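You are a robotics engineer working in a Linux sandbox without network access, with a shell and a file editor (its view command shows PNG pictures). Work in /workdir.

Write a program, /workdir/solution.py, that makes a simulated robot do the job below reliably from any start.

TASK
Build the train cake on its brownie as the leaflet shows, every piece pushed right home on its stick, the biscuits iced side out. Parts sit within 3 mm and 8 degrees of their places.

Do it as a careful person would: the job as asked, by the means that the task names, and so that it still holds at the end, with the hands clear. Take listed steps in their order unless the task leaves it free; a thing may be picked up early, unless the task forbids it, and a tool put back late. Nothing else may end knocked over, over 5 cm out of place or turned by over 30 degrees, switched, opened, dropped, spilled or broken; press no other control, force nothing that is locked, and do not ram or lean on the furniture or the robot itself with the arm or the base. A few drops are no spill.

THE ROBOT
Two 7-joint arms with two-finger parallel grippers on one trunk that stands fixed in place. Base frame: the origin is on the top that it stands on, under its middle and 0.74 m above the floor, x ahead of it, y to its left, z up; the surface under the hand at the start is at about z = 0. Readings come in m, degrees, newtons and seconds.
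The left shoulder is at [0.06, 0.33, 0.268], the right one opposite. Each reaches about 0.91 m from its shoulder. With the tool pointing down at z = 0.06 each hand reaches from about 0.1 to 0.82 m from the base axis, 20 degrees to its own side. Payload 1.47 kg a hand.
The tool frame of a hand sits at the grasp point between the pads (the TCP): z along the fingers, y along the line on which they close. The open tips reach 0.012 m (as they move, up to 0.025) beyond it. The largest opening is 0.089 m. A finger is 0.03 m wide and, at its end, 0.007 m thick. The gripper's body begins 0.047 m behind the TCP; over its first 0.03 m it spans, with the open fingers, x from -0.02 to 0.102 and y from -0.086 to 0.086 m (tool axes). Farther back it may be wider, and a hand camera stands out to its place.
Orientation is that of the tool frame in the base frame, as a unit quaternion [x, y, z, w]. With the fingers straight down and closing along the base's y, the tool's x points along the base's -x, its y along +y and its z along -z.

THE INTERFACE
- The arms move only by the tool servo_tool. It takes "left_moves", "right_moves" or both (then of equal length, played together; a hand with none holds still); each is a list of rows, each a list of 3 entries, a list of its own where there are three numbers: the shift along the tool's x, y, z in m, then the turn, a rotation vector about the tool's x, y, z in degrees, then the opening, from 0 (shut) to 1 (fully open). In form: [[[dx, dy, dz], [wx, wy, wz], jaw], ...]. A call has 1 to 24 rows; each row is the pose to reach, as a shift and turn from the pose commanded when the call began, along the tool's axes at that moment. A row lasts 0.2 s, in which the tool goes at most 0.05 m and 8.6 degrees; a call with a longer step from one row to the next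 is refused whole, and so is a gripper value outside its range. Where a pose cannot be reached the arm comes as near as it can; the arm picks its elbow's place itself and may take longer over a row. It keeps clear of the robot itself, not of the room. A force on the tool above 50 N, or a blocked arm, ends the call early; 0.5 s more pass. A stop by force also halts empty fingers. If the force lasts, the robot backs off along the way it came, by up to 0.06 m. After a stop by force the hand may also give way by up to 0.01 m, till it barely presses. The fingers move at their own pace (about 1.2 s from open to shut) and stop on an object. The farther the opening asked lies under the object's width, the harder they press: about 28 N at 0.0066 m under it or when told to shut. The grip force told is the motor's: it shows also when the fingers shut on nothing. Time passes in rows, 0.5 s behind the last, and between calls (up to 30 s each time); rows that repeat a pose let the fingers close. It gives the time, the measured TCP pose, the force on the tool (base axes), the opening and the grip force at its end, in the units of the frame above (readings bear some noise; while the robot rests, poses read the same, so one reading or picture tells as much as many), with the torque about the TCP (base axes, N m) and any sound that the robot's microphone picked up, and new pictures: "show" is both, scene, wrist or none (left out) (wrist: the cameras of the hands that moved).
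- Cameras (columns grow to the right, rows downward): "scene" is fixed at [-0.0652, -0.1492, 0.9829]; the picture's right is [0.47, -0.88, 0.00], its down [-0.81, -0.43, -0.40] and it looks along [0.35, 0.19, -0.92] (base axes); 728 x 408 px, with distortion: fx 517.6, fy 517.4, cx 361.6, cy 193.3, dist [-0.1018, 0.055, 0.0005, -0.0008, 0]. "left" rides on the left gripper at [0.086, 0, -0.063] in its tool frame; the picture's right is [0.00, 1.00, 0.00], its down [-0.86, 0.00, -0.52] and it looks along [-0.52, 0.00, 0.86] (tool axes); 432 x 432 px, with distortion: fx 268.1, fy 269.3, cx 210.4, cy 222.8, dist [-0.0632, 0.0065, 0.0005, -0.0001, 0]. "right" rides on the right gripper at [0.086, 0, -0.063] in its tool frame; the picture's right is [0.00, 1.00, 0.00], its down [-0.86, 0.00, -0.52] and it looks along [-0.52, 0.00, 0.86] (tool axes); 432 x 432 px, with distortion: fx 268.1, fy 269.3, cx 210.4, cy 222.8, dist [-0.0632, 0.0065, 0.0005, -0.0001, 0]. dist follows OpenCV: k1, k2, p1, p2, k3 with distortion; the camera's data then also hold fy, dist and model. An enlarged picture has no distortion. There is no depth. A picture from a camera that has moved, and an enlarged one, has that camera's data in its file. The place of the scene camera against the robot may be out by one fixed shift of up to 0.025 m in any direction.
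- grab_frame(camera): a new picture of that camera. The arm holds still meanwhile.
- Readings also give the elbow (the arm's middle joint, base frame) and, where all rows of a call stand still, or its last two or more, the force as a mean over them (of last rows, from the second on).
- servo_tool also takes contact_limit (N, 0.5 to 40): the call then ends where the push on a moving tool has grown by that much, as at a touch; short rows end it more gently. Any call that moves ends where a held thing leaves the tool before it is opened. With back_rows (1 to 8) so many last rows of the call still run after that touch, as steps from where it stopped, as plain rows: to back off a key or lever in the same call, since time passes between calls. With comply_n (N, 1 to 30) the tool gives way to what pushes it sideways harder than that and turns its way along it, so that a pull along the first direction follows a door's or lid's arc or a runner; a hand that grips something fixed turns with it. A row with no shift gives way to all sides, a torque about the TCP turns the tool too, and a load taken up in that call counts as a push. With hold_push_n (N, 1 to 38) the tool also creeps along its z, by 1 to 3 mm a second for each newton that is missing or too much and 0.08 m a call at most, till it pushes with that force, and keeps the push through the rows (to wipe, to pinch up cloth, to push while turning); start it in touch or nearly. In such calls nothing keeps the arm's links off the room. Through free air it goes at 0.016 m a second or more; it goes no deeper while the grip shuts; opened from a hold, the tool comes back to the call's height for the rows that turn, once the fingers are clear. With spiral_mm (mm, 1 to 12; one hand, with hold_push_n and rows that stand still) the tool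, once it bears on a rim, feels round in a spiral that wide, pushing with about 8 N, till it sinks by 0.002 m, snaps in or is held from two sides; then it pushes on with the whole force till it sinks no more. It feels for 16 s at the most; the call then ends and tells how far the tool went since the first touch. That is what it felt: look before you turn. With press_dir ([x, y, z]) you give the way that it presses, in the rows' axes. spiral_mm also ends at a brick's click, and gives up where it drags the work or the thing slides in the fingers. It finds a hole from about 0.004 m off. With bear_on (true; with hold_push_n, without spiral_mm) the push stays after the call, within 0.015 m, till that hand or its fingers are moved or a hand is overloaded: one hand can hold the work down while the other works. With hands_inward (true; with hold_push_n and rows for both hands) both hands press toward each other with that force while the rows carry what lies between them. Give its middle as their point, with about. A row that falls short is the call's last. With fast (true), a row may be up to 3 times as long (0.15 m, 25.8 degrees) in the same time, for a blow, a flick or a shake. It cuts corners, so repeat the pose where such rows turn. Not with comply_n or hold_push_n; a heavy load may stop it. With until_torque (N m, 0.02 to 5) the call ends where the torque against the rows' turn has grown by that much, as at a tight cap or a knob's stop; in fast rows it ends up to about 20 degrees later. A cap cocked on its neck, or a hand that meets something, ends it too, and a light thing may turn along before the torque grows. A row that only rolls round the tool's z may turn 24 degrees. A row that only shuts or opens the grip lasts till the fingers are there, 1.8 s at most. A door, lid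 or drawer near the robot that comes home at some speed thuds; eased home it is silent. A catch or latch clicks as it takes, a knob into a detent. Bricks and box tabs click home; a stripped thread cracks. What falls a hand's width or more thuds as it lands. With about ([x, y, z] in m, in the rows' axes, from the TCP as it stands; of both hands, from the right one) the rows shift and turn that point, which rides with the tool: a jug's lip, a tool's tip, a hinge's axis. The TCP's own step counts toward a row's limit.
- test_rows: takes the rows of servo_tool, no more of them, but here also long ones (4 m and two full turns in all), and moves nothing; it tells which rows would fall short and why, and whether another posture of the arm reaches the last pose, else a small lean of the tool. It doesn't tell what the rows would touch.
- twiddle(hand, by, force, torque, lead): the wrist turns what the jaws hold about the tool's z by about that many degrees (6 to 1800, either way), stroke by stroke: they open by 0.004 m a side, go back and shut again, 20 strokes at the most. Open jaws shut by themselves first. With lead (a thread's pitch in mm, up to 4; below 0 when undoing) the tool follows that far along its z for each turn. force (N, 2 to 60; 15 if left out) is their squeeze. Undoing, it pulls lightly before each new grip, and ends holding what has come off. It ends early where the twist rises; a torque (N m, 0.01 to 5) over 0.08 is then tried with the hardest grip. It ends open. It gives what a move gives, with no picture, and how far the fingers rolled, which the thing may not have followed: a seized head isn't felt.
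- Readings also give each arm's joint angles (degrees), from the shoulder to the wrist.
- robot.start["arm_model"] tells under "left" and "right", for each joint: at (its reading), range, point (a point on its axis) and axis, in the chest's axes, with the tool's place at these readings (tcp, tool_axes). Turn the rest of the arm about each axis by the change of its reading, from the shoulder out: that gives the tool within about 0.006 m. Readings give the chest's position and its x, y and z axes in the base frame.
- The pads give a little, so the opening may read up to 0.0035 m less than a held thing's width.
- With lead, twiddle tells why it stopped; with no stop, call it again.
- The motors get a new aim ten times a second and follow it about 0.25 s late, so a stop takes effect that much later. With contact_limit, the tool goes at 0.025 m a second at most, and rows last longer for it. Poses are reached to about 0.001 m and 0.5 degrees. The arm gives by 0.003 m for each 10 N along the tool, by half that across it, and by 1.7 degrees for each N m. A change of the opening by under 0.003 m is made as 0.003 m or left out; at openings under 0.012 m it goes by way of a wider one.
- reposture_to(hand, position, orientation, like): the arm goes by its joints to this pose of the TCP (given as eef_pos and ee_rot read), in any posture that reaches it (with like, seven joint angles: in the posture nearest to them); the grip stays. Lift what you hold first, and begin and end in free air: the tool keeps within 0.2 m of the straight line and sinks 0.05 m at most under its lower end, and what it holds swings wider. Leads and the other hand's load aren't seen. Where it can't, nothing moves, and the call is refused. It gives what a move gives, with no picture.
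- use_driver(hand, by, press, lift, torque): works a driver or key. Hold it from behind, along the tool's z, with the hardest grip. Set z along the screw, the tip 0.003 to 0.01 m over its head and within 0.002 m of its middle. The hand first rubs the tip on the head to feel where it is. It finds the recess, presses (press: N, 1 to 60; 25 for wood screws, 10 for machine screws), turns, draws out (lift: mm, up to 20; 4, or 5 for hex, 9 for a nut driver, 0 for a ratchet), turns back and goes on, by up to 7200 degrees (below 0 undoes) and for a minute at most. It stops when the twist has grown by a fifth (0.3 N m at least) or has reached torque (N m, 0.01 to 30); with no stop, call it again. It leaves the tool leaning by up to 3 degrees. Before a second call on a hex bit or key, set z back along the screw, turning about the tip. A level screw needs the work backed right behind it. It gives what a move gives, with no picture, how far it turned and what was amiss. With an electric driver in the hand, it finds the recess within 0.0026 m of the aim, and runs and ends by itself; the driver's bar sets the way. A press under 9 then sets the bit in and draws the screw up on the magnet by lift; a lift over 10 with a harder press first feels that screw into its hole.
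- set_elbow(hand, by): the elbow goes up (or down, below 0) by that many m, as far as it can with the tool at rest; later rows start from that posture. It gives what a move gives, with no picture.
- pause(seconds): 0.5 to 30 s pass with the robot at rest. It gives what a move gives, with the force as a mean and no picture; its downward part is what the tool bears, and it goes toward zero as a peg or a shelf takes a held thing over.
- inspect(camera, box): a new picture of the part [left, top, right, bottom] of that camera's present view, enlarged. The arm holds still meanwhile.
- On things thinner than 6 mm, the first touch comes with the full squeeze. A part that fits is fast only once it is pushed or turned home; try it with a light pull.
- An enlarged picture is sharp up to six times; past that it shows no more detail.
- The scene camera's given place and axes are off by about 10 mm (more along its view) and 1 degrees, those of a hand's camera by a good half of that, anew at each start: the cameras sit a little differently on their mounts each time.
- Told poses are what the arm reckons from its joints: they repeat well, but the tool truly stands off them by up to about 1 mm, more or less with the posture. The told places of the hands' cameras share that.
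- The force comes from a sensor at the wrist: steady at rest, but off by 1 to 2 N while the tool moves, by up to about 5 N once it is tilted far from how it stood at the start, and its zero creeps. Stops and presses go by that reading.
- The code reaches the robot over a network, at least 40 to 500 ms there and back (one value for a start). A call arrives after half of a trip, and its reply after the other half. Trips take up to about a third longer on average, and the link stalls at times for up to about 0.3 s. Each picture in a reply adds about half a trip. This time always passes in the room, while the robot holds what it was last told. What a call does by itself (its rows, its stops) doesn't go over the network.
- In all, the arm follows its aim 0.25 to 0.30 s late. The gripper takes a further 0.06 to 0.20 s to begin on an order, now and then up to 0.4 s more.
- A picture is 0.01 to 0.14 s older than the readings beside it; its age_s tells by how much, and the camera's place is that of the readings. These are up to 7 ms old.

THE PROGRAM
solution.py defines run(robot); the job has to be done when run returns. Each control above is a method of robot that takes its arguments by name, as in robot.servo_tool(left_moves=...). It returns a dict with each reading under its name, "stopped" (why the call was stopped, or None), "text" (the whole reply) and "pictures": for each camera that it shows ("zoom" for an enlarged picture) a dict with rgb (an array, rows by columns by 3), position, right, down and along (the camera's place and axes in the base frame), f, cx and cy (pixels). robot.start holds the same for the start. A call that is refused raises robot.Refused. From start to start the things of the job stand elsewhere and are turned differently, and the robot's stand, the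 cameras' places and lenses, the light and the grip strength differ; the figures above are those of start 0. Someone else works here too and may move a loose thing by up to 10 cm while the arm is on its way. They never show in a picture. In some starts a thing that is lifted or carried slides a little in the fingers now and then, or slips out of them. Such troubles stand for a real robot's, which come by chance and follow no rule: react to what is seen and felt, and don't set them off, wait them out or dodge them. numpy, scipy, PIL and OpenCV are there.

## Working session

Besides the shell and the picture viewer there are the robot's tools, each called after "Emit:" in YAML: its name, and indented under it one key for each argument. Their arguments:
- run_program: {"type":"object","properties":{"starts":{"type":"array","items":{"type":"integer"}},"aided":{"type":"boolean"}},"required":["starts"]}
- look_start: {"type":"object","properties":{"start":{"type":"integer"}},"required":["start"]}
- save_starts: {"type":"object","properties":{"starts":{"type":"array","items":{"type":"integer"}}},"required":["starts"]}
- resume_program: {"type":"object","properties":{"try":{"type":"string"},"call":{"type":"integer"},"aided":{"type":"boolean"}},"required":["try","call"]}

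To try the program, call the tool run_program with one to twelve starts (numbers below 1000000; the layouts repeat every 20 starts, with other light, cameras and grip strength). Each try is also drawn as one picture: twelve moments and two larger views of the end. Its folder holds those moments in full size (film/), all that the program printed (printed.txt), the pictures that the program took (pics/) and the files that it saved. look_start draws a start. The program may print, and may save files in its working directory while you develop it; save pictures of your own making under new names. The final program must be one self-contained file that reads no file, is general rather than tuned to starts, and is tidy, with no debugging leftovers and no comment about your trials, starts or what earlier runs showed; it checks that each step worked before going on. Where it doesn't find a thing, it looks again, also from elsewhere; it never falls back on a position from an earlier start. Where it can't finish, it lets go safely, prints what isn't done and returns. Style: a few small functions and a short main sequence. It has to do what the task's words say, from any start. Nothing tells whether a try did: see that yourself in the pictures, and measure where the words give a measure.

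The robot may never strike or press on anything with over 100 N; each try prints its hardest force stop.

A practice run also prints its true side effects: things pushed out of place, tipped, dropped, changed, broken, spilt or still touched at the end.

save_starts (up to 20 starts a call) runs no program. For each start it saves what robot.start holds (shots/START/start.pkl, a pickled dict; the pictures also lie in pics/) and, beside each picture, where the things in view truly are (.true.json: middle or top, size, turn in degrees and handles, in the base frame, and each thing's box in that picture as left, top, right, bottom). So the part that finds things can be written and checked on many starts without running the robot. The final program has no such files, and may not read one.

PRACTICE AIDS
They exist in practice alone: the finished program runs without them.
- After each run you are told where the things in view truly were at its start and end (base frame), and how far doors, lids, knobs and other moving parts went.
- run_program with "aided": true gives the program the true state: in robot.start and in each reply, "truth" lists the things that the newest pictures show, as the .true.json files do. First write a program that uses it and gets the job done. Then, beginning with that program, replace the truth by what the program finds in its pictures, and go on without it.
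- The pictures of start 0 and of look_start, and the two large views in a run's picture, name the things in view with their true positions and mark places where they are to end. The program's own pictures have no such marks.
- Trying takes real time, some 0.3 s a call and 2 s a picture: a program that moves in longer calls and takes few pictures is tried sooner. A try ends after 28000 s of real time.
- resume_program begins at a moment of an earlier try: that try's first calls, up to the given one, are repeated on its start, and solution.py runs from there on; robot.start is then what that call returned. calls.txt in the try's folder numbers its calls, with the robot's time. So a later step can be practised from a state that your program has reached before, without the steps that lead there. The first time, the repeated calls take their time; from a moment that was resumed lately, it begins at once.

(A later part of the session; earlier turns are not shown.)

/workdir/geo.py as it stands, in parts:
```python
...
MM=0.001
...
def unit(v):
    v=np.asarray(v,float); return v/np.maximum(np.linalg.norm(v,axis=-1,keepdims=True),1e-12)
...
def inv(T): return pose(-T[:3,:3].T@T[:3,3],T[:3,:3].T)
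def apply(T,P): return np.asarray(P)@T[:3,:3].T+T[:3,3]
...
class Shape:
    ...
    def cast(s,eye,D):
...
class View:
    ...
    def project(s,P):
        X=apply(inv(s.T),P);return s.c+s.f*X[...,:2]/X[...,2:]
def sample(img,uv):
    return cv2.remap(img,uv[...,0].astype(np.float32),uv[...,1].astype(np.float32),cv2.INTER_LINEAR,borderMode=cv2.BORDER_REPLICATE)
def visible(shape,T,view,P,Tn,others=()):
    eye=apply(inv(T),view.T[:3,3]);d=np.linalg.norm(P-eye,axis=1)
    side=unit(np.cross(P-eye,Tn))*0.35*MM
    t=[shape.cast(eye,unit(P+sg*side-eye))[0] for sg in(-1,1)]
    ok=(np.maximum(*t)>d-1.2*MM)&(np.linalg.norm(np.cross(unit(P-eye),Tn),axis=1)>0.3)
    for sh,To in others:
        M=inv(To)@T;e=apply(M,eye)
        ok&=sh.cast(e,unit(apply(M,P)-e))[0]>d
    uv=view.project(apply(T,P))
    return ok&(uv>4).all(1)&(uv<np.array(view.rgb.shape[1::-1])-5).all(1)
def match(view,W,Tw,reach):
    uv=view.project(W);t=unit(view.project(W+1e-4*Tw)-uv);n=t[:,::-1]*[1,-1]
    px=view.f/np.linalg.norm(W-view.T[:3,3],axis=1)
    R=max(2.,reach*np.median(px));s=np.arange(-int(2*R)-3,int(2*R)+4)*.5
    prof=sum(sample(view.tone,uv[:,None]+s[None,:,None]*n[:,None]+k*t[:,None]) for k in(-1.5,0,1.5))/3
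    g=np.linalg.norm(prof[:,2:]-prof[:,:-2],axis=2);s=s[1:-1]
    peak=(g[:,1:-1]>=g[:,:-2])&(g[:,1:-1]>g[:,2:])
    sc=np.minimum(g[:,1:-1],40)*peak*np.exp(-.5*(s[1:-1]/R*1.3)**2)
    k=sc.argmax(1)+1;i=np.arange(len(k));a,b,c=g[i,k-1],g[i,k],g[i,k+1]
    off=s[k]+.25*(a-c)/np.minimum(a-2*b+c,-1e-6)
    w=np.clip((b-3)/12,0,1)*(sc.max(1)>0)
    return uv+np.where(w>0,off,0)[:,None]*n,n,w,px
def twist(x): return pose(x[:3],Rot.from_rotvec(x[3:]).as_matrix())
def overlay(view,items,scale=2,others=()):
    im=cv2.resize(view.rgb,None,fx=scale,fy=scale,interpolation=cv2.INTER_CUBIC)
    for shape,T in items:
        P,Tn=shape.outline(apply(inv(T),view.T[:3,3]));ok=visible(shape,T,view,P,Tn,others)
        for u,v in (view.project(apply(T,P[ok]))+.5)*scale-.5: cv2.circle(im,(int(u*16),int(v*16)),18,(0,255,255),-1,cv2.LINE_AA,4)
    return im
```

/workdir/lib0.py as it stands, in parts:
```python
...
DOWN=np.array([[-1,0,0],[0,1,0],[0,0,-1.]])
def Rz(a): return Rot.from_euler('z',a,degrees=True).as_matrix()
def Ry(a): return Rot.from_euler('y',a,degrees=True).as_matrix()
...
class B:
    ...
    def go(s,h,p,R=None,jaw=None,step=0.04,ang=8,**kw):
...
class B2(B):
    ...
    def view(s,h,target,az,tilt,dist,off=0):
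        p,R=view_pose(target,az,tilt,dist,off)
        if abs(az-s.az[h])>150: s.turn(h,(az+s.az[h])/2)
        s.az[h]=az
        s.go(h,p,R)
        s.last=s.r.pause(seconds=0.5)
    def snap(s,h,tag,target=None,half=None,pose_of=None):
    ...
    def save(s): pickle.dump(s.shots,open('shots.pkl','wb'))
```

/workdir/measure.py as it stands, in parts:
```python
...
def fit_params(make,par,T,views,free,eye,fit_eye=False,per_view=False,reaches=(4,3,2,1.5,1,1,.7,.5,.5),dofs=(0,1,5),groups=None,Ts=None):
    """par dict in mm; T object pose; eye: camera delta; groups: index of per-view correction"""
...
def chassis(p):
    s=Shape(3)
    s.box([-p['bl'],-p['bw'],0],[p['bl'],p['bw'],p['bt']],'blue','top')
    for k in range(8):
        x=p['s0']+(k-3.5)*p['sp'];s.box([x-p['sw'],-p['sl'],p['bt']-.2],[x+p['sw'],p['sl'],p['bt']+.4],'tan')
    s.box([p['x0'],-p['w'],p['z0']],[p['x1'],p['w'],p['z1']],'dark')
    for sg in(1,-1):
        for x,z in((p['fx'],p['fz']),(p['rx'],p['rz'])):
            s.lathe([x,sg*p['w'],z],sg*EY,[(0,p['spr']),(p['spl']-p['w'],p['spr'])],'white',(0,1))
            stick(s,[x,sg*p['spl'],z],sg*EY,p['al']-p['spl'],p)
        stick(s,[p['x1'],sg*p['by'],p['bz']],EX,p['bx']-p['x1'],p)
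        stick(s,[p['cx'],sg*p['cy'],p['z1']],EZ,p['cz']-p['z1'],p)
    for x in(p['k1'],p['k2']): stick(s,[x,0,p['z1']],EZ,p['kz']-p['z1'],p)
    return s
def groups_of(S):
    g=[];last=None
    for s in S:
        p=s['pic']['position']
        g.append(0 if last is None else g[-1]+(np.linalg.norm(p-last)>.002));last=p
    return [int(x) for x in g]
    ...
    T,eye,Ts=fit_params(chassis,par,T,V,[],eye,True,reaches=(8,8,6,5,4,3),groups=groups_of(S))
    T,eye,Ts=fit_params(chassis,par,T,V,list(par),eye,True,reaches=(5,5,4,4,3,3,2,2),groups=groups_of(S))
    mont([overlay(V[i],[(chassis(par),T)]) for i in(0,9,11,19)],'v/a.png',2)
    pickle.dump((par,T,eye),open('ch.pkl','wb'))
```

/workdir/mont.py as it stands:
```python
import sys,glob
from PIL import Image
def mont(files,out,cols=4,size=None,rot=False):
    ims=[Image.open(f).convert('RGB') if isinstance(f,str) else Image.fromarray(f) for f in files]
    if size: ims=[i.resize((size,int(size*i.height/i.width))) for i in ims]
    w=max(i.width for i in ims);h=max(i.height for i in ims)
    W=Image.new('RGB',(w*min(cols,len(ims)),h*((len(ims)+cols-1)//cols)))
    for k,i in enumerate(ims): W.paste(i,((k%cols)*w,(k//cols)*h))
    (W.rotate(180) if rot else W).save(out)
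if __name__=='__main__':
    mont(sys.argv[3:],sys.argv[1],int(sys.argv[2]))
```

View /workdir/v/a.png

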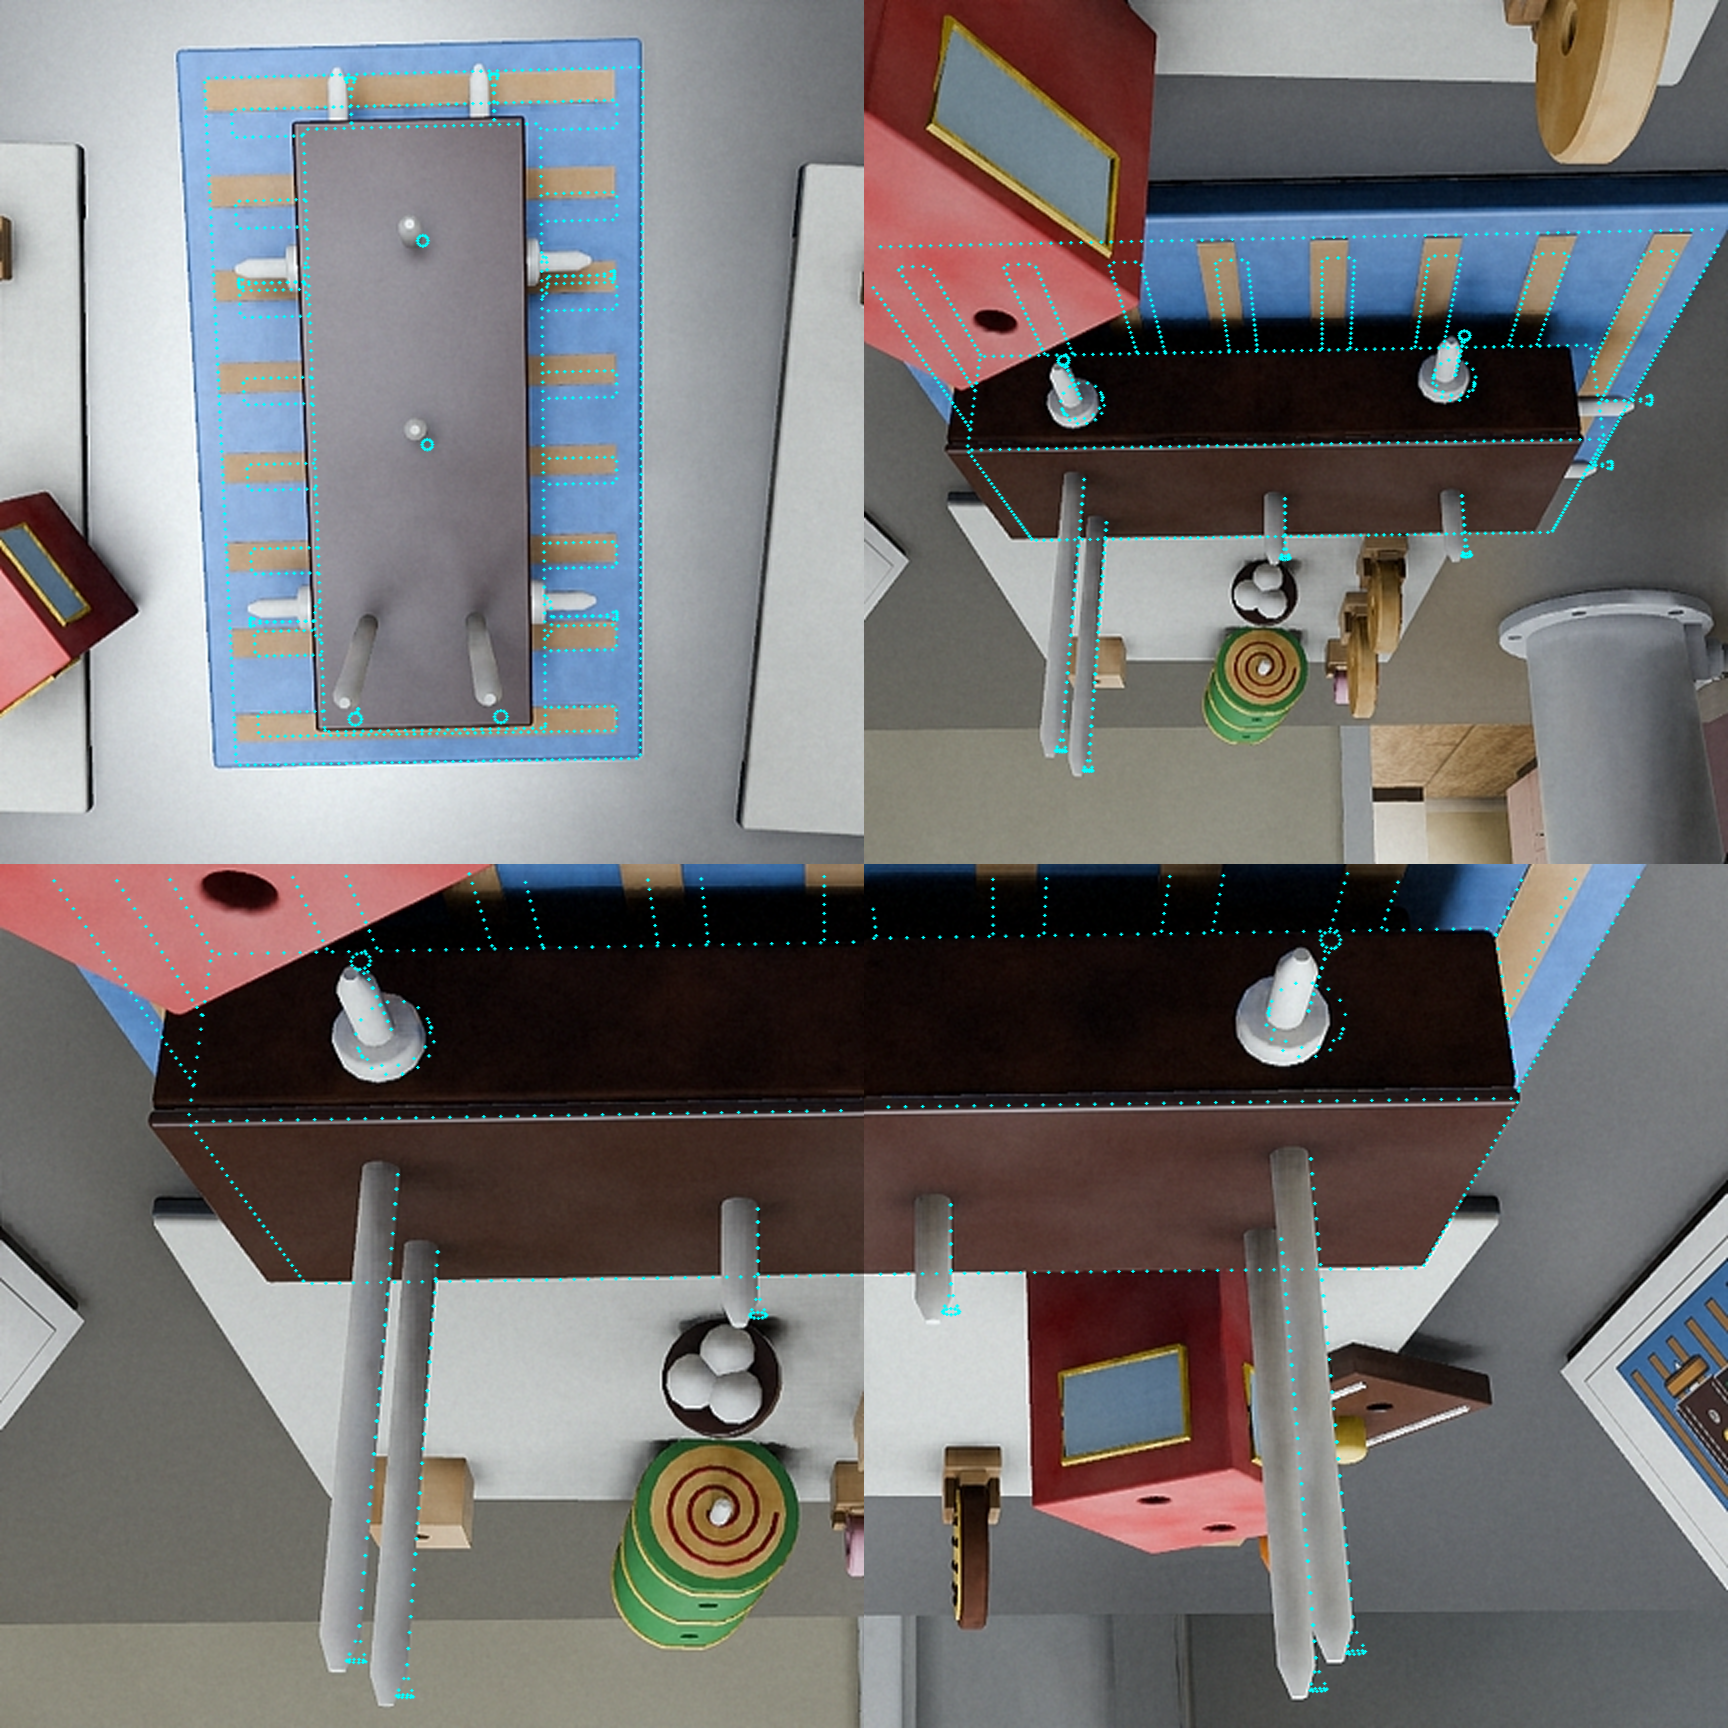

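```bash
cd /workdir; python - <<'E'
import re
s=open('geo.py').read()
a=s.index('def visible(');b=s.index('def twist(')
s=s[:a]+'''def visible(shape,T,view,P,Tn,others=()):
    eye=apply(inv(T),view.T[:3,3]);d=np.linalg.norm(P-eye,axis=1)
    side=unit(np.cross(P-eye,Tn))*0.4*MM
    (ta,pa),(tb,pb)=[shape.cast(eye,unit(P+sg*side-eye)) for sg in(-1,1)]
    ok=(np.maximum(ta,tb)>d-1.2*MM)&(np.linalg.norm(np.cross(unit(P-eye),Tn),axis=1)>0.3)
    for sh,To in others:
        M=inv(To)@T;e=apply(M,eye)
        ok&=sh.cast(e,unit(apply(M,P)-e))[0]>d
    uv=view.project(apply(T,P))
    ok&=(uv>4).all(1)&(uv<np.array(view.rgb.shape[1::-1])-5).all(1)
    visible.paints=(pa[ok],pb[ok])
    return ok
PAINTS={ # hue, half width, saturation from-to, value from-to
 'white':(0,180,-1,.16,.3,9),'dark':(0,180,-1,9,-1,.33),'brown':(355,45,.05,9,-1,.68),'blue':(214,18,.25,9,.1,9),'tan':(33,12,.2,9,.15,9),
 'green':(135,35,.25,9,.08,9),'yellow':(50,10,.35,9,.2,9),'red':(358,12,.3,9,.12,9),'pink':(330,18,.12,.6,.25,9),'orange':(24,10,.4,9,.25,9),'glass':(205,25,.08,.45,.25,9)}
def soft(x): return np.clip(x+.5,0,1)
def member(hsv,paint):
    h0,hw,s0,s1,v0,v1=PAINTS[paint];h,s,v=hsv[...,0],hsv[...,1],hsv[...,2]
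    return soft((hw+5*(hw==180)-np.abs((h-h0+180)%360-180))/8)*soft((s-s0)/.1)*soft((s1-s)/.1)*soft((v-v0)/.1)*soft((v1-v)/.1)
def match(view,W,Tw,reach):
    pa,pb=visible.paints
    uv=view.project(W);t=unit(view.project(W+1e-4*Tw)-uv);n=t[:,::-1]*[-1,1]
    px=view.f/np.linalg.norm(W-view.T[:3,3],axis=1)
    R=max(2.,reach*np.median(px));s=np.arange(-int(2*R)-6,int(2*R)+7)*.5
    prof=sum(sample(view.tone,uv[:,None]+s[None,:,None]*n[:,None]+k*t[:,None]) for k in(-1.5,0,1.5))/3
    hsv=cv2.cvtColor(np.maximum((prof/16)**2-6,.5)/255,cv2.COLOR_RGB2HSV)
    agree=np.zeros((len(uv),len(s)-8))
    for paint in set(pa)|set(pb):
        if not paint: continue
        i=(pa==paint)|(pb==paint);m=member(hsv[i],paint);lo,hi=m[:,:-8],m[:,8:]
        A,B=(pa==paint)[i,None],(pb==paint)[i,None]
        agree[i]+=np.where(A&B,.3*lo*hi,np.where(A,lo-hi,hi-lo))
    agree=np.clip(agree,-.12,1)+.15
    g=np.linalg.norm(prof[:,2:]-prof[:,:-2],axis=2)[:,2:-2];s=s[3:-3]
    peak=(g[:,1:-1]>=g[:,:-2])&(g[:,1:-1]>g[:,2:])
    sc=np.minimum(g[:,1:-1],25)*agree*peak*np.exp(-.5*(s[1:-1]/R*1.1)**2)
    k=sc.argmax(1)+1;i=np.arange(len(k));a,b,c=g[i,k-1],g[i,k],g[i,k+1]
    off=s[k]+.25*(a-c)/np.minimum(a-2*b+c,-1e-6)
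    w=np.clip((b-2)/8,0,1)*(sc.max(1)>0)*agree[i,k-1]
    return uv+np.where(w>0,off,0)[:,None]*n,n,w,px
'''+s[b:]
open('geo.py','w').write(s)
s=open('measure.py').read()
s=s.replace("p['z1']],'dark')","p['z1']],'brown')")
s=s.replace("list(par),eye,True,reaches=(5,5,4,4,3,3,2,2)","[k for k in par if k not in('bl','bw')],eye,True,reaches=(4,3,3,2,2,1.5,1)")
s=s.replace("    mont([overlay","    T,eye,Ts=fit_params(chassis,par,T,V,[k for k in par if k not in('bl',)],eye,True,True,reaches=(1.5,1,1,.7,.5),groups=groups_of(S))\n    for t in Ts: print(t[:3,3]*1e3,Rot.from_matrix(t[:3,:3]).as_rotvec(degrees=True))\n    mont([overlay")
open('measure.py','w').write(s)
E
export OMP_NUM_THREADS=1 OPENBLAS_NUM_THREADS=1; time python measure.py
```

```text
median res mm 1.236 pos [251.85  18.39   0.  ] eul [  -0.     -0.   -179.63] eye [ 8.93 -8.62  8.47] [-1.75 -0.77  0.78]
median res mm 0.189 pos [251.78  18.54   0.  ] eul [  -0.     -0.   -179.16] eye [ 5.35 -0.35 13.38] [-0.74  0.03  0.54]
{'bl': 120.0, 'bw': 75.0, 'bt': 12.7, 's0': -0.01, 'sp': 30.21, 'sw': 5.06, 'sl': 66.44, 'x0': -93.46, 'x1': 85.14, 'w': 33.06, 'z0': 25.65, 'z1': 56.46, 'fx': 47.21, 'fz': 37.24, 'rx': -57.62, 'rz': 43.14, 'spr': 6.81, 'spl': 38.01, 'al': 54.36, 'r': 2.99, 'tl': 4.42, 'tr': 1.16, 'by': 21.13, 'bz': 38.97, 'bx': 109.75, 'cx': -60.69, 'cy': 16.1, 'cz': 138.45, 'k1': 52.15, 'k2': -2.25, 'kz': 79.14}
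median res mm 0.131 pos [251.88  18.52   0.  ] eul [  -0.     -0.   -179.18] eye [ 5.32 -0.18 13.08] [-0.74  0.03  0.56]
{'bl': 120.0, 'bw': 75.03, 'bt': 13.05, 's0': -0.02, 'sp': 30.21, 'sw': 5.04, 'sl': 66.44, 'x0': -93.47, 'x1': 85.27, 'w': 33.12, 'z0': 25.99, 'z1': 56.67, 'fx': 47.26, 'fz': 37.39, 'rx': -57.53, 'rz': 43.41, 'spr': 6.84, 'spl': 38.0, 'al': 54.34, 'r': 3.03, 'tl': 4.24, 'tr': 1.18, 'by': 21.15, 'bz': 39.15, 'bx': 109.92, 'cx': -60.57, 'cy': 16.11, 'cz': 138.71, 'k1': 52.24, 'k2': -2.16, 'kz': 79.41}
[0.11 0.01 0.06] [ 0.   -0.02  0.01]
[ 0.18  0.08 -0.28] [-0.   -0.01 -0.02]
[ 0.18  0.22 -0.06] [ 0.05 -0.02 -0.01]
[-0.18  0.13  0.04] [-0.02 -0.02  0.  ]
[-0.14  0.27 -0.26] [-0.01 -0.   -0.02]
[-0.07  0.03  0.16] [ 0.03 -0.01  0.  ]
[-0.05 -0.18  0.13] [-0.07  0.01  0.  ]
[ 0.26 -0.02 -0.15] [ 0.   -0.02 -0.03]
[ 0.12 -0.24  0.14] [-0.   -0.02 -0.02]
[-0.06 -0.24 -0.07] [0.03 0.01 0.  ]
[-0.13  0.04 -0.06] [0.03 0.04 0.03]
[ 0.09 -0.05  0.19] [-0.    0.02 -0.  ]
[-0.05 -0.06  0.12] [-0.02  0.02  0.  ]
[-0.26 -0.    0.04] [-0.02  0.01  0.05]
real	0m29.092s
user	0m28.532s
sys	0m0.217s
```

```bash
cd /workdir; export OMP_NUM_THREADS=1 OPENBLAS_NUM_THREADS=1; cat > m2.py <<'E'
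from measure import *
S=[s for s in pickle.load(open('runs/004_start0/shots.pkl','rb'))]
V=[View(s['pic']) for s in S]
par,T,eye=pickle.load(open('ch.pkl','rb'))
for d in(0,-.5,-.5):
    for v in V: v.c=v.c+d
    print(d);p=dict(par)
    T2,eye2,Ts=fit_params(chassis,p,T,V,list(par),eye,True,True,reaches=(1,.7,.5),groups=groups_of(S))
    if d==0: mont([overlay(V[i],[(chassis(p),T2)]) for i in(1,6,18,19)],'v/a.png',2)
E
python m2.py
```

```text
0
median res mm 0.223 pos [251.9   18.52   0.  ] eul [  -0.     -0.   -179.15] eye [ 5.26 -0.14 12.72] [-0.75  0.05  0.54]
{'bl': 120.1, 'bw': 75.1, 'bt': 13.05, 's0': 0.01, 'sp': 30.24, 'sw': 5.04, 'sl': 66.5, 'x0': -93.56, 'x1': 85.35, 'w': 33.17, 'z0': 26.02, 'z1': 56.66, 'fx': 47.33, 'fz': 37.43, 'rx': -57.59, 'rz': 43.45, 'spr': 6.85, 'spl': 38.04, 'al': 54.36, 'r': 3.02, 'tl': 4.23, 'tr': 1.19, 'by': 21.18, 'bz': 39.2, 'bx': 110.06, 'cx': -60.61, 'cy': 16.13, 'cz': 138.84, 'k1': 52.3, 'k2': -2.14, 'kz': 79.46}
-0.5
median res mm 0.206 pos [251.94  18.51   0.  ] eul [  -0.     -0.   -179.21] eye [ 5.2  -0.38 12.77] [-0.75  0.01  0.58]
{'bl': 120.11, 'bw': 75.1, 'bt': 13.04, 's0': -0.0, 'sp': 30.24, 'sw': 5.06, 'sl': 66.49, 'x0': -93.56, 'x1': 85.35, 'w': 33.17, 'z0': 26.04, 'z1': 56.75, 'fx': 47.32, 'fz': 37.48, 'rx': -57.58, 'rz': 43.52, 'spr': 6.86, 'spl': 37.99, 'al': 54.35, 'r': 3.04, 'tl': 4.3, 'tr': 1.22, 'by': 21.17, 'bz': 39.25, 'bx': 110.06, 'cx': -60.6, 'cy': 16.12, 'cz': 138.83, 'k1': 52.34, 'k2': -2.11, 'kz': 79.5}
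-0.5
median res mm 0.325 pos [251.96  18.53   0.  ] eul [  -0.     -0.   -179.24] eye [ 5.04 -0.38 13.  ] [-0.7  -0.    0.61]
{'bl': 120.21, 'bw': 75.04, 'bt': 12.61, 's0': -0.03, 'sp': 30.25, 'sw': 5.08, 'sl': 66.52, 'x0': -93.49, 'x1': 85.1, 'w': 33.06, 'z0': 25.77, 'z1': 56.73, 'fx': 47.31, 'fz': 37.32, 'rx': -57.56, 'rz': 43.39, 'spr': 6.84, 'spl': 38.0, 'al': 54.37, 'r': 3.02, 'tl': 4.21, 'tr': 1.24, 'by': 21.16, 'bz': 39.07, 'bx': 110.09, 'cx': -60.56, 'cy': 16.13, 'cz': 138.72, 'k1': 52.29, 'k2': -2.11, 'kz': 79.37}
```

View /workdir/v/a.png

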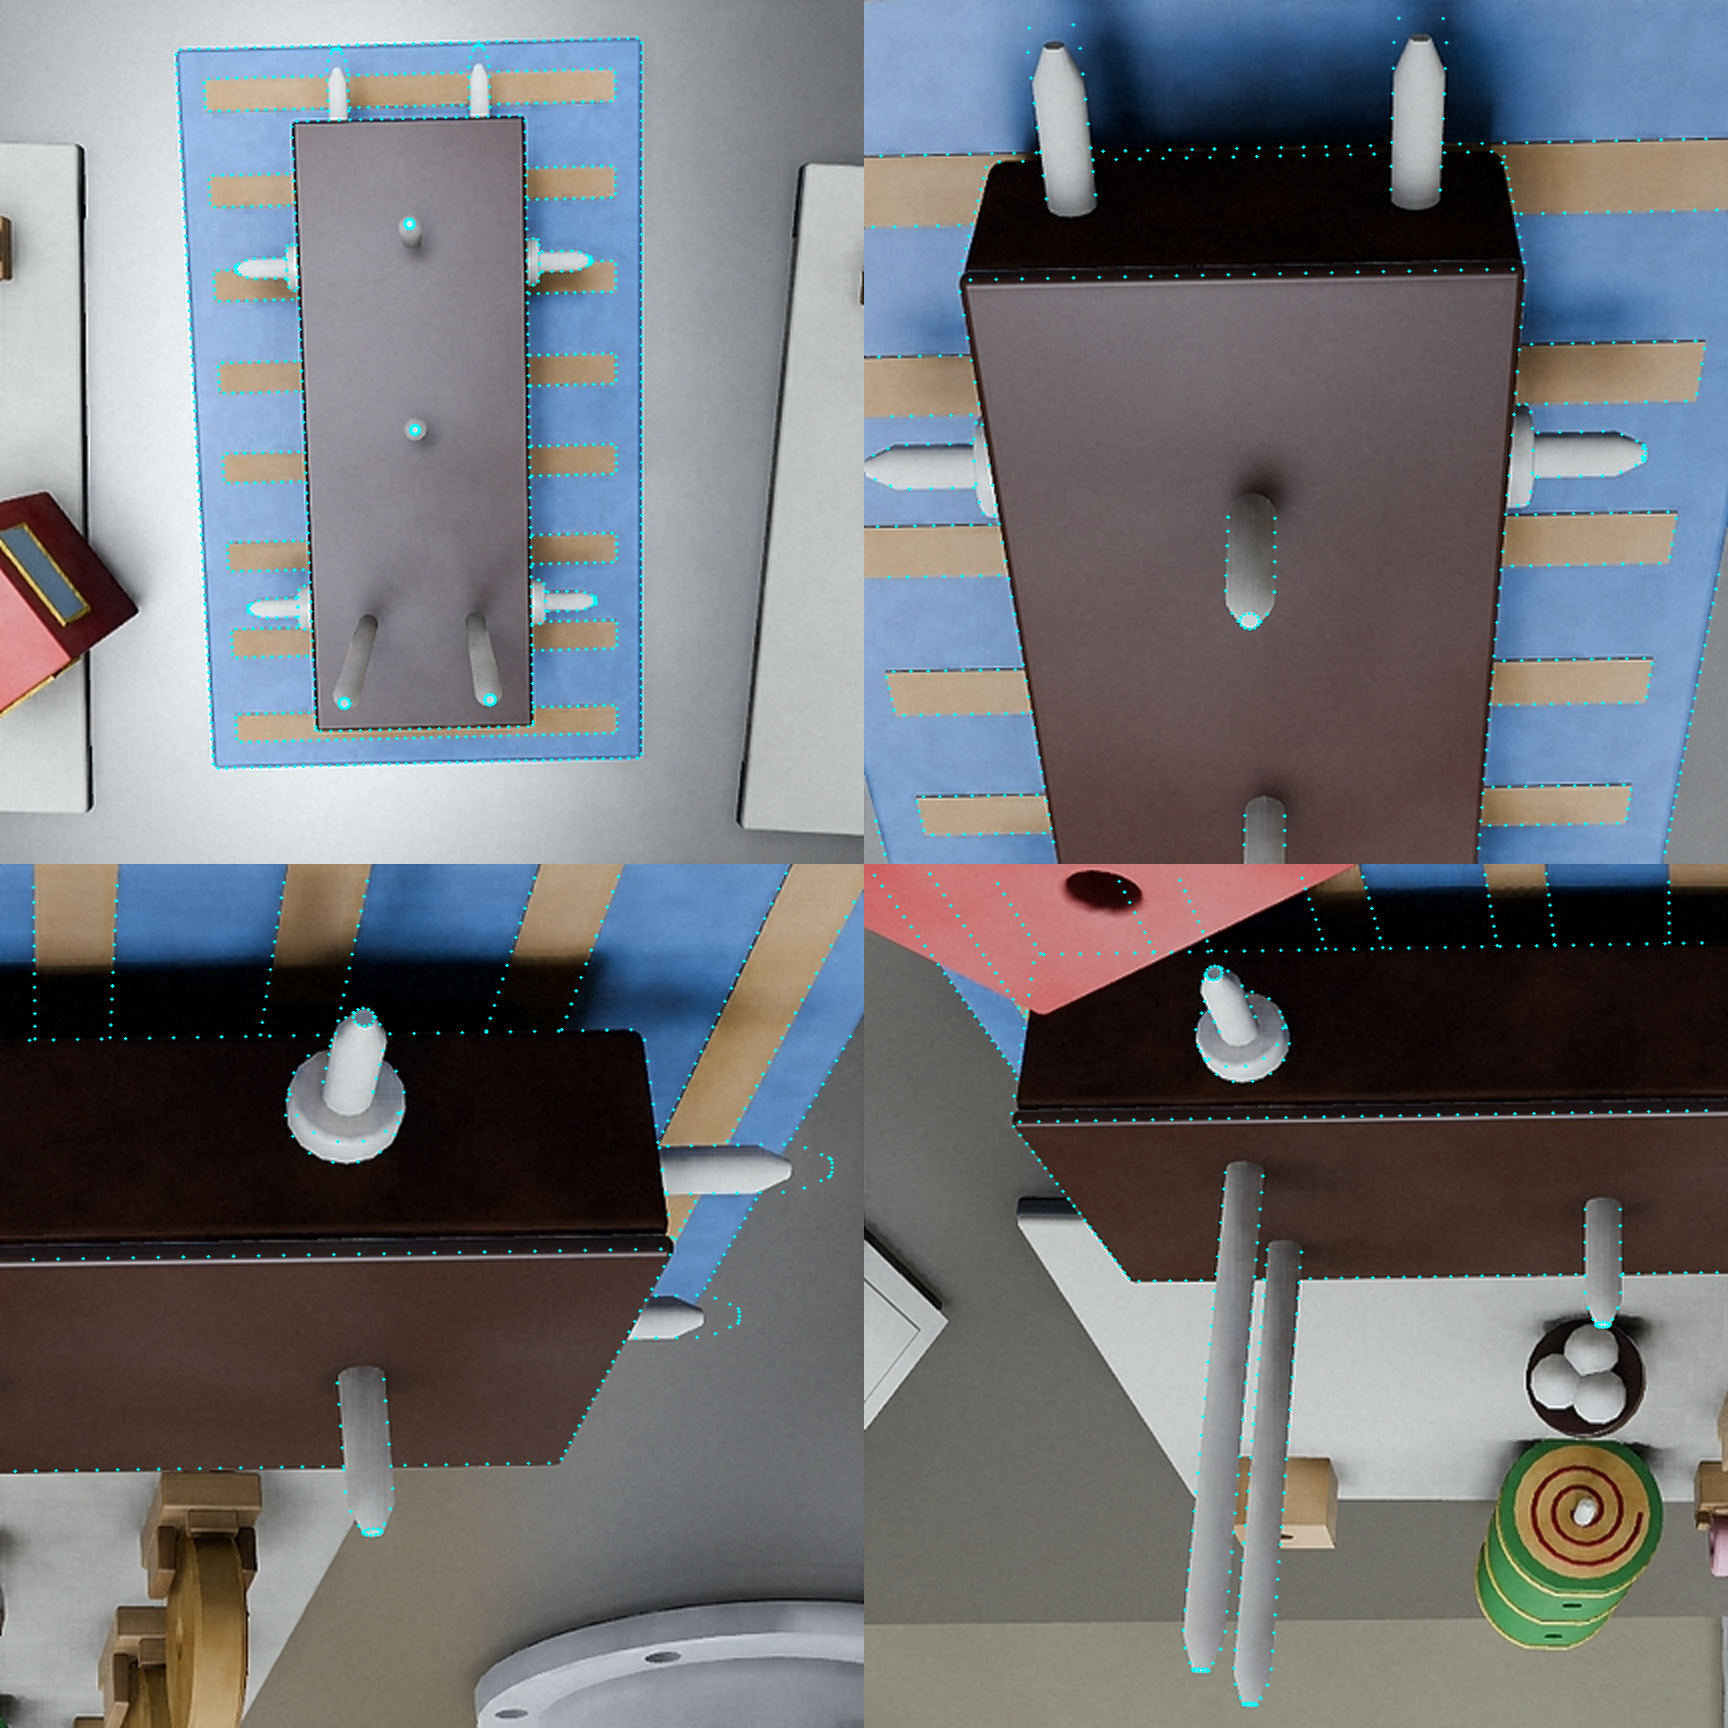

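```bash
cd /workdir; export OMP_NUM_THREADS=1 OPENBLAS_NUM_THREADS=1; cat > m2.py <<'E'
from measure import *
S=[s for s in pickle.load(open('runs/004_start0/shots.pkl','rb')) if s['tag'][-1] in 'zfr']
V=[View(s['pic']) for s in S]
par,T,eye=pickle.load(open('ch.pkl','rb'))
par={k:v/1.007 for k,v in par.items()};par['sp']=30;par['bx']=103.5
eye=eye@twist([0,0,.002,0,0,0])
free=[k for k in par if k!='sp']
for v in V: v.c=v.c-.5
T,eye,Ts=fit_params(chassis,par,T,V,free,eye,True,True,reaches=(2,1.5,1,.7,.5),groups=groups_of(S))
pickle.dump((par,T,eye),open('ch2.pkl','wb'))
f0=[v.f for v in V]
for k in(0.99,1.01,1.02):
    for v,f in zip(V,f0): v.f=f*k
    print(k);p=dict(par)
    T2,eye2,Ts=fit_params(chassis,p,T,V,free,eye@twist([0,0,-.31*(k-1),0,0,0]),True,True,reaches=(1.5,1,.7,.5),groups=groups_of(S))
E
python m2.py
```

```text
median res mm 0.129 pos [251.93  18.53   0.  ] eul [  -0.     -0.   -179.18] eye [ 5.16 -0.66 15.49] [-0.74  0.    0.56]
{'bl': 119.19, 'bw': 74.52, 'bt': 12.9, 's0': -0.01, 'sp': 30.0, 'sw': 5.05, 'sl': 66.0, 'x0': -92.72, 'x1': 84.62, 'w': 32.86, 'z0': 26.03, 'z1': 56.56, 'fx': 46.94, 'fz': 37.35, 'rx': -57.06, 'rz': 43.35, 'spr': 6.8, 'spl': 37.71, 'al': 53.94, 'r': 3.01, 'tl': 4.23, 'tr': 1.16, 'by': 20.99, 'bz': 39.12, 'bx': 103.81, 'cx': -60.09, 'cy': 15.99, 'cz': 137.89, 'k1': 51.88, 'k2': -2.1, 'kz': 79.04}
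0.99
median res mm 0.124 pos [251.95  18.53   0.  ] eul [  -0.     -0.   -179.17] eye [ 5.12 -0.4  18.51] [-0.7   0.01  0.55]
{'bl': 119.21, 'bw': 74.54, 'bt': 13.09, 's0': -0.01, 'sp': 30.0, 'sw': 5.01, 'sl': 66.02, 'x0': -92.69, 'x1': 84.63, 'w': 32.85, 'z0': 26.15, 'z1': 56.59, 'fx': 46.93, 'fz': 37.42, 'rx': -57.0, 'rz': 43.44, 'spr': 6.8, 'spl': 37.7, 'al': 53.91, 'r': 3.01, 'tl': 4.25, 'tr': 1.16, 'by': 20.96, 'bz': 39.13, 'bx': 103.79, 'cx': -60.0, 'cy': 15.98, 'cz': 137.84, 'k1': 51.85, 'k2': -2.09, 'kz': 79.09}
1.01
median res mm 0.14 pos [251.92  18.52   0.  ] eul [  -0.     -0.   -179.17] eye [ 5.25 -0.9  12.24] [-0.77 -0.01  0.55]
{'bl': 119.04, 'bw': 74.44, 'bt': 13.2, 's0': 0.02, 'sp': 30.0, 'sw': 5.01, 'sl': 65.93, 'x0': -92.79, 'x1': 84.72, 'w': 32.89, 'z0': 26.0, 'z1': 56.5, 'fx': 47.02, 'fz': 37.24, 'rx': -57.15, 'rz': 43.2, 'spr': 6.8, 'spl': 37.73, 'al': 54.0, 'r': 3.02, 'tl': 4.15, 'tr': 1.16, 'by': 21.04, 'bz': 39.06, 'bx': 103.89, 'cx': -60.2, 'cy': 16.01, 'cz': 137.99, 'k1': 51.97, 'k2': -2.08, 'kz': 78.99}
1.02
median res mm 0.161 pos [251.84  18.53   0.  ] eul [  -0.     -0.   -179.18] eye [ 5.32 -1.24  9.26] [-0.81 -0.02  0.56]
{'bl': 119.01, 'bw': 74.41, 'bt': 13.03, 's0': -0.01, 'sp': 30.0, 'sw': 5.01, 'sl': 65.91, 'x0': -92.85, 'x1': 84.71, 'w': 32.91, 'z0': 25.79, 'z1': 56.29, 'fx': 47.02, 'fz': 37.01, 'rx': -57.25, 'rz': 42.95, 'spr': 6.8, 'spl': 37.75, 'al': 54.03, 'r': 3.02, 'tl': 4.16, 'tr': 1.18, 'by': 21.07, 'bz': 38.82, 'bx': 103.96, 'cx': -60.31, 'cy': 16.02, 'cz': 137.9, 'k1': 51.98, 'k2': -2.12, 'kz': 78.78}
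```

```bash
cd /workdir
cat lib0.py > solution.py; cat >> solution.py <<'E'
def run(robot):
    b=B2(robot)
    b.go('left',[0.3,0.45,0.3])
    C=np.array([0.253,0.019,0.03])
    b.go('right',[0.3,-0.1,0.3])
    for az,tilt,d in [(180,-25,0.34),(180,10,0.3),(270,10,0.3),(360,-10,0.3),(450,20,0.3)]:
        b.view('right',C,az,tilt,d,5)
        b.snap('right',f'chassis{az}_{tilt}z',C,0.14)
    P={'cab':([0.313,-0.115,0.042],0.06),'roof':([0.377,-0.226,0.019],0.05),'gum':([0.375,-0.309,0.028],0.04),'choc':([0.264,-0.301,0.035],0.04),
       'small':([0.195,-0.133,0.033],0.04),'large':([0.192,-0.218,0.038],0.042),'ring':([0.189,-0.298,0.027],0.03)}
    C=np.array([0.3,-0.22,0.02])
    for az,tilt,d in [(450,30,0.32),(380,15,0.32),(290,35,0.34)]:
        b.view('right',C,az,tilt,d,8)
        b.snap('right',f'board{az}_{tilt}')
        for k,(p,w) in P.items(): b.snap('right',f'{k}{az}_{tilt}',p,w)
    # fingers in own camera
    b.go('right',[0.3,-0.2,0.2],Rz(90)@DOWN)
    for j in (1,.75,.5,.25,0):
        b.go('right',[0.3,-0.2,0.2],jaw=j);b.last=robot.pause(seconds=1.5)
        print(j,b.last['right_opening'])
        b.snap('right',f'fing{j}')
    # right gripper seen by left
    for j in (1,0.3):
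      for az in (270,360):
        b.go('right',[0.33,-0.15,0.15],Rz(az-180)@DOWN,jaw=j);b.last=robot.pause(seconds=1.5)
        if j==1 and az==270:
            R=Rz(-90)@Ry(-59)@DOWN
            b.go('left',[0.33,0.3,0.3],Rz(90)@DOWN);b.go('left',[0.33,0.3,0.3],Rz(180)@DOWN);b.go('left',[0.33,0.3,0.3],Rz(270)@DOWN)
            b.go('left',[0.33,0.22,0.3],R);b.last=robot.pause(seconds=1)
        b.snap('left',f'grip{j}_{az}')
        b.snap('left',f'grip{j}_{az}z',[.33,-.15,.26],.14)
    print(robot.test_rows(right_moves=[[[0.3,0,0],[0,0,0],1],[[0.6,0,0],[0,0,0],1]])['text'])
    r=robot.test_rows(right_moves=[[[0,0,0],[0,0,170],1]]);print(r)
    b.save()
E
```

```text
(no output)
```

Emit:
run_program:
  starts: [0]

```text
start 0: the program ran to its end; ended at 111 s after 86 calls; force stops 0; side effects: none; picture: runs/006_start0/film.png
truly, at the start (base frame, m): brownie chassis middle [0.253, 0.019, 0.069], turned -89.0 degrees; small biscuit wheel middle [0.208, 0.186, 0.037], turned -94.0 degrees; large biscuit wheel middle [0.214, 0.27, 0.043], turned -94.0 degrees; ring sweet middle [0.219, 0.35, 0.035], turned -94.0 degrees; small biscuit wheel middle [0.195, -0.133, 0.037], turned -92.0 degrees; large biscuit wheel middle [0.192, -0.218, 0.043], turned -92.0 degrees; ring sweet middle [0.189, -0.298, 0.035], turned -92.0 degrees; swiss roll boiler middle [0.277, 0.355, 0.033], turned -10.0 degrees; chocolate biscuit middle [0.264, -0.301, 0.04], turned -92.0 degrees; cake cab middle [0.313, -0.115, 0.042], turned 125.0 degrees; chocolate roof middle [0.377, -0.226, 0.019], turned 58.0 degrees; wafer funnel middle [0.26, 0.228, 0.019], turned 11.0 degrees; gumdrop dome middle [0.375, -0.309, 0.028], turned 13.0 degrees; train cake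 leaflet middle [0.539, -0.007, 0.133], turned -90.0 degrees; second train cake board middle [0.272, -0.221, 0.016], turned -92.0 degrees; first train cake board middle [0.293, 0.265, 0.016], turned -94.0 degrees
truly, at the end (base frame, m): brownie chassis middle [0.253, 0.019, 0.069], turned -89.0 degrees; small biscuit wheel middle [0.208, 0.186, 0.037], turned -94.0 degrees; large biscuit wheel middle [0.214, 0.27, 0.043], turned -94.0 degrees; ring sweet middle [0.219, 0.35, 0.035], turned -94.0 degrees; small biscuit wheel middle [0.195, -0.133, 0.037], turned -92.0 degrees; large biscuit wheel middle [0.192, -0.218, 0.043], turned -92.0 degrees; ring sweet middle [0.189, -0.298, 0.035], turned -92.0 degrees; swiss roll boiler middle [0.277, 0.355, 0.033], turned -10.0 degrees; chocolate biscuit middle [0.264, -0.301, 0.04], turned -92.0 degrees; cake cab middle [0.313, -0.115, 0.042], turned 125.0 degrees; chocolate roof middle [0.377, -0.226, 0.019], turned 58.0 degrees; wafer funnel middle [0.26, 0.228, 0.019], turned 11.0 degrees; gumdrop dome middle [0.375, -0.309, 0.028], turned 13.0 degrees; first train cake board middle [0.293, 0.265, 0.016], turned -94.0 degrees; train cake leaflet middle [0.539, -0.007, 0.133], turned -90.0 degrees
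1] ang 0.26 [121.4, -66.6, -53.9, 146.1, -48.7, 78.5, -175.5]
right to [0.262 0.019 0.241] err [ -7.9 -55.6 -11.1] ang 63.98 [175.3, -114.2, -39.5, 134.0, -77.6, 138.5, -175.1]
right to [0.253 0.133 0.208] err [   1.4 -169.6   21.8] ang 153.62 [175.3, -114.1, -39.5, 134.0, -77.5, 138.5, -175.0]
right to [ 0.3   -0.07   0.201] err [-172.   184.1  -36. ] ang 153.55 [175.6, -84.5, -72.2, 132.9, -80.0, 86.5, -167.3]
right to [ 0.392 -0.187  0.233] err [-359.7  346.2  -73. ] ang 131.99 [166.6, 16.2, -70.3, 124.0, -1.2, 45.8, -151.6]
right to [ 0.362 -0.391  0.198] err [-329.9  550.5  -37.1] ang 50.62 [166.7, 16.1, -70.4, 124.1, -1.3, 45.8, -151.7]
right to [ 0.3 -0.2  0.2] err [-267.7  359.6  -39.4] ang 25.94 [166.7, 16.1, -70.4, 124.1, -1.3, 45.8, -151.7]
right to [ 0.3 -0.2  0.2] err [-267.7  359.6  -39.4] ang 25.94 [166.7, 16.1, -70.4, 124.1, -1.3, 45.8, -151.7]
1 0.0888
right to [ 0.3 -0.2  0.2] err [-267.7  359.6  -39.5] ang 25.94 [166.7, 16.1, -70.4, 124.1, -1.3, 45.8, -151.7]
0.75 0.0668
right to [ 0.3 -0.2  0.2] err [-267.8  359.6  -39.5] ang 25.94 [166.6, 16.1, -70.4, 124.1, -1.3, 45.8, -151.7]
0.5 0.0439
right to [ 0.3 -0.2  0.2] err [-267.7  359.6  -39.6] ang 25.94 [166.6, 16.1, -70.4, 124.1, -1.3, 45.7, -151.7]
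0.25 0.022
right to [ 0.3 -0.2  0.2] err [-267.8  359.6  -39.6] ang 25.94 [166.6, 16.1, -70.4, 124.1, -1.3, 45.7, -151.7]
0 0.0
right to [ 0.33 -0.15  0.15] err [-297.6  309.4   11.3] ang 25.94 [166.7, 15.9, -70.5, 124.1, -1.5, 45.9, -151.6]
left to [0.33 0.3  0.3 ] err [ 0.  -0.3 -0.1] ang 0.16 [36.0, -45.1, -20.5, 139.7, -14.5, 83.8, -67.1]
left to [0.33 0.3  0.3 ] err [-0.3 -0.2 -0.1] ang 0.16 [36.5, -45.3, -20.9, 139.7, -14.7, 83.9, 23.3]
left to [0.33 0.3  0.3 ] err [-0.1 -0.2 -0.2] ang 0.16 [35.1, -44.9, -19.9, 139.8, -14.0, 83.6, 112.5]
left to [0.33 0.22 0.3 ] err [ 0.  -0.2  0.3] ang 0.23 [45.0, -62.2, -51.6, 154.8, 15.9, 62.9, 93.2]
right to [ 0.33 -0.15  0.15] err [-297.8  309.    11.1] ang 41.46 [29.7, 79.1, 105.5, 117.3, -87.1, 107.9, -175.2]
right to [ 0.33 -0.15  0.15] err [-297.8  308.9   10.6] ang 41.45 [29.4, 77.6, 104.7, 117.2, -85.9, 106.4, -85.3]
right to [ 0.33 -0.15  0.15] err [-298.   309.1   10.5] ang 41.1 [30.0, 79.4, 105.5, 117.0, -87.1, 108.2, -175.6]
right hand would fall short: row 1, 2 (row 1: joint 7 at its end (1 is at the shoulder); short by 0.27 m and 1.0 degrees; another posture of the arm reaches the last pose)
{'stopped': None, 'text': 'every row is in reach', 'every row is in reach': '', 'pictures': {}}
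```

```bash
cd /workdir; python -c "
from mont import *
import pickle
S=pickle.load(open('runs/006_start0/shots.pkl','rb'))
g=lambda ks:[s['pic']['rgb'] for k in ks for s in S if s['tag'].startswith(k)]
mont([s['pic']['rgb'] for s in S if s['tag'].startswith('grip') and s['tag'][-1]=='z']+g(['fing1','fing0.5','fing0.25'])+g(['fing0'])[-1:],'v/a.png',4)
mont(g(['cab','roof','gum','choc','large','ring']),'v/b.png',6,280)
"
```

```text
(no output)
```

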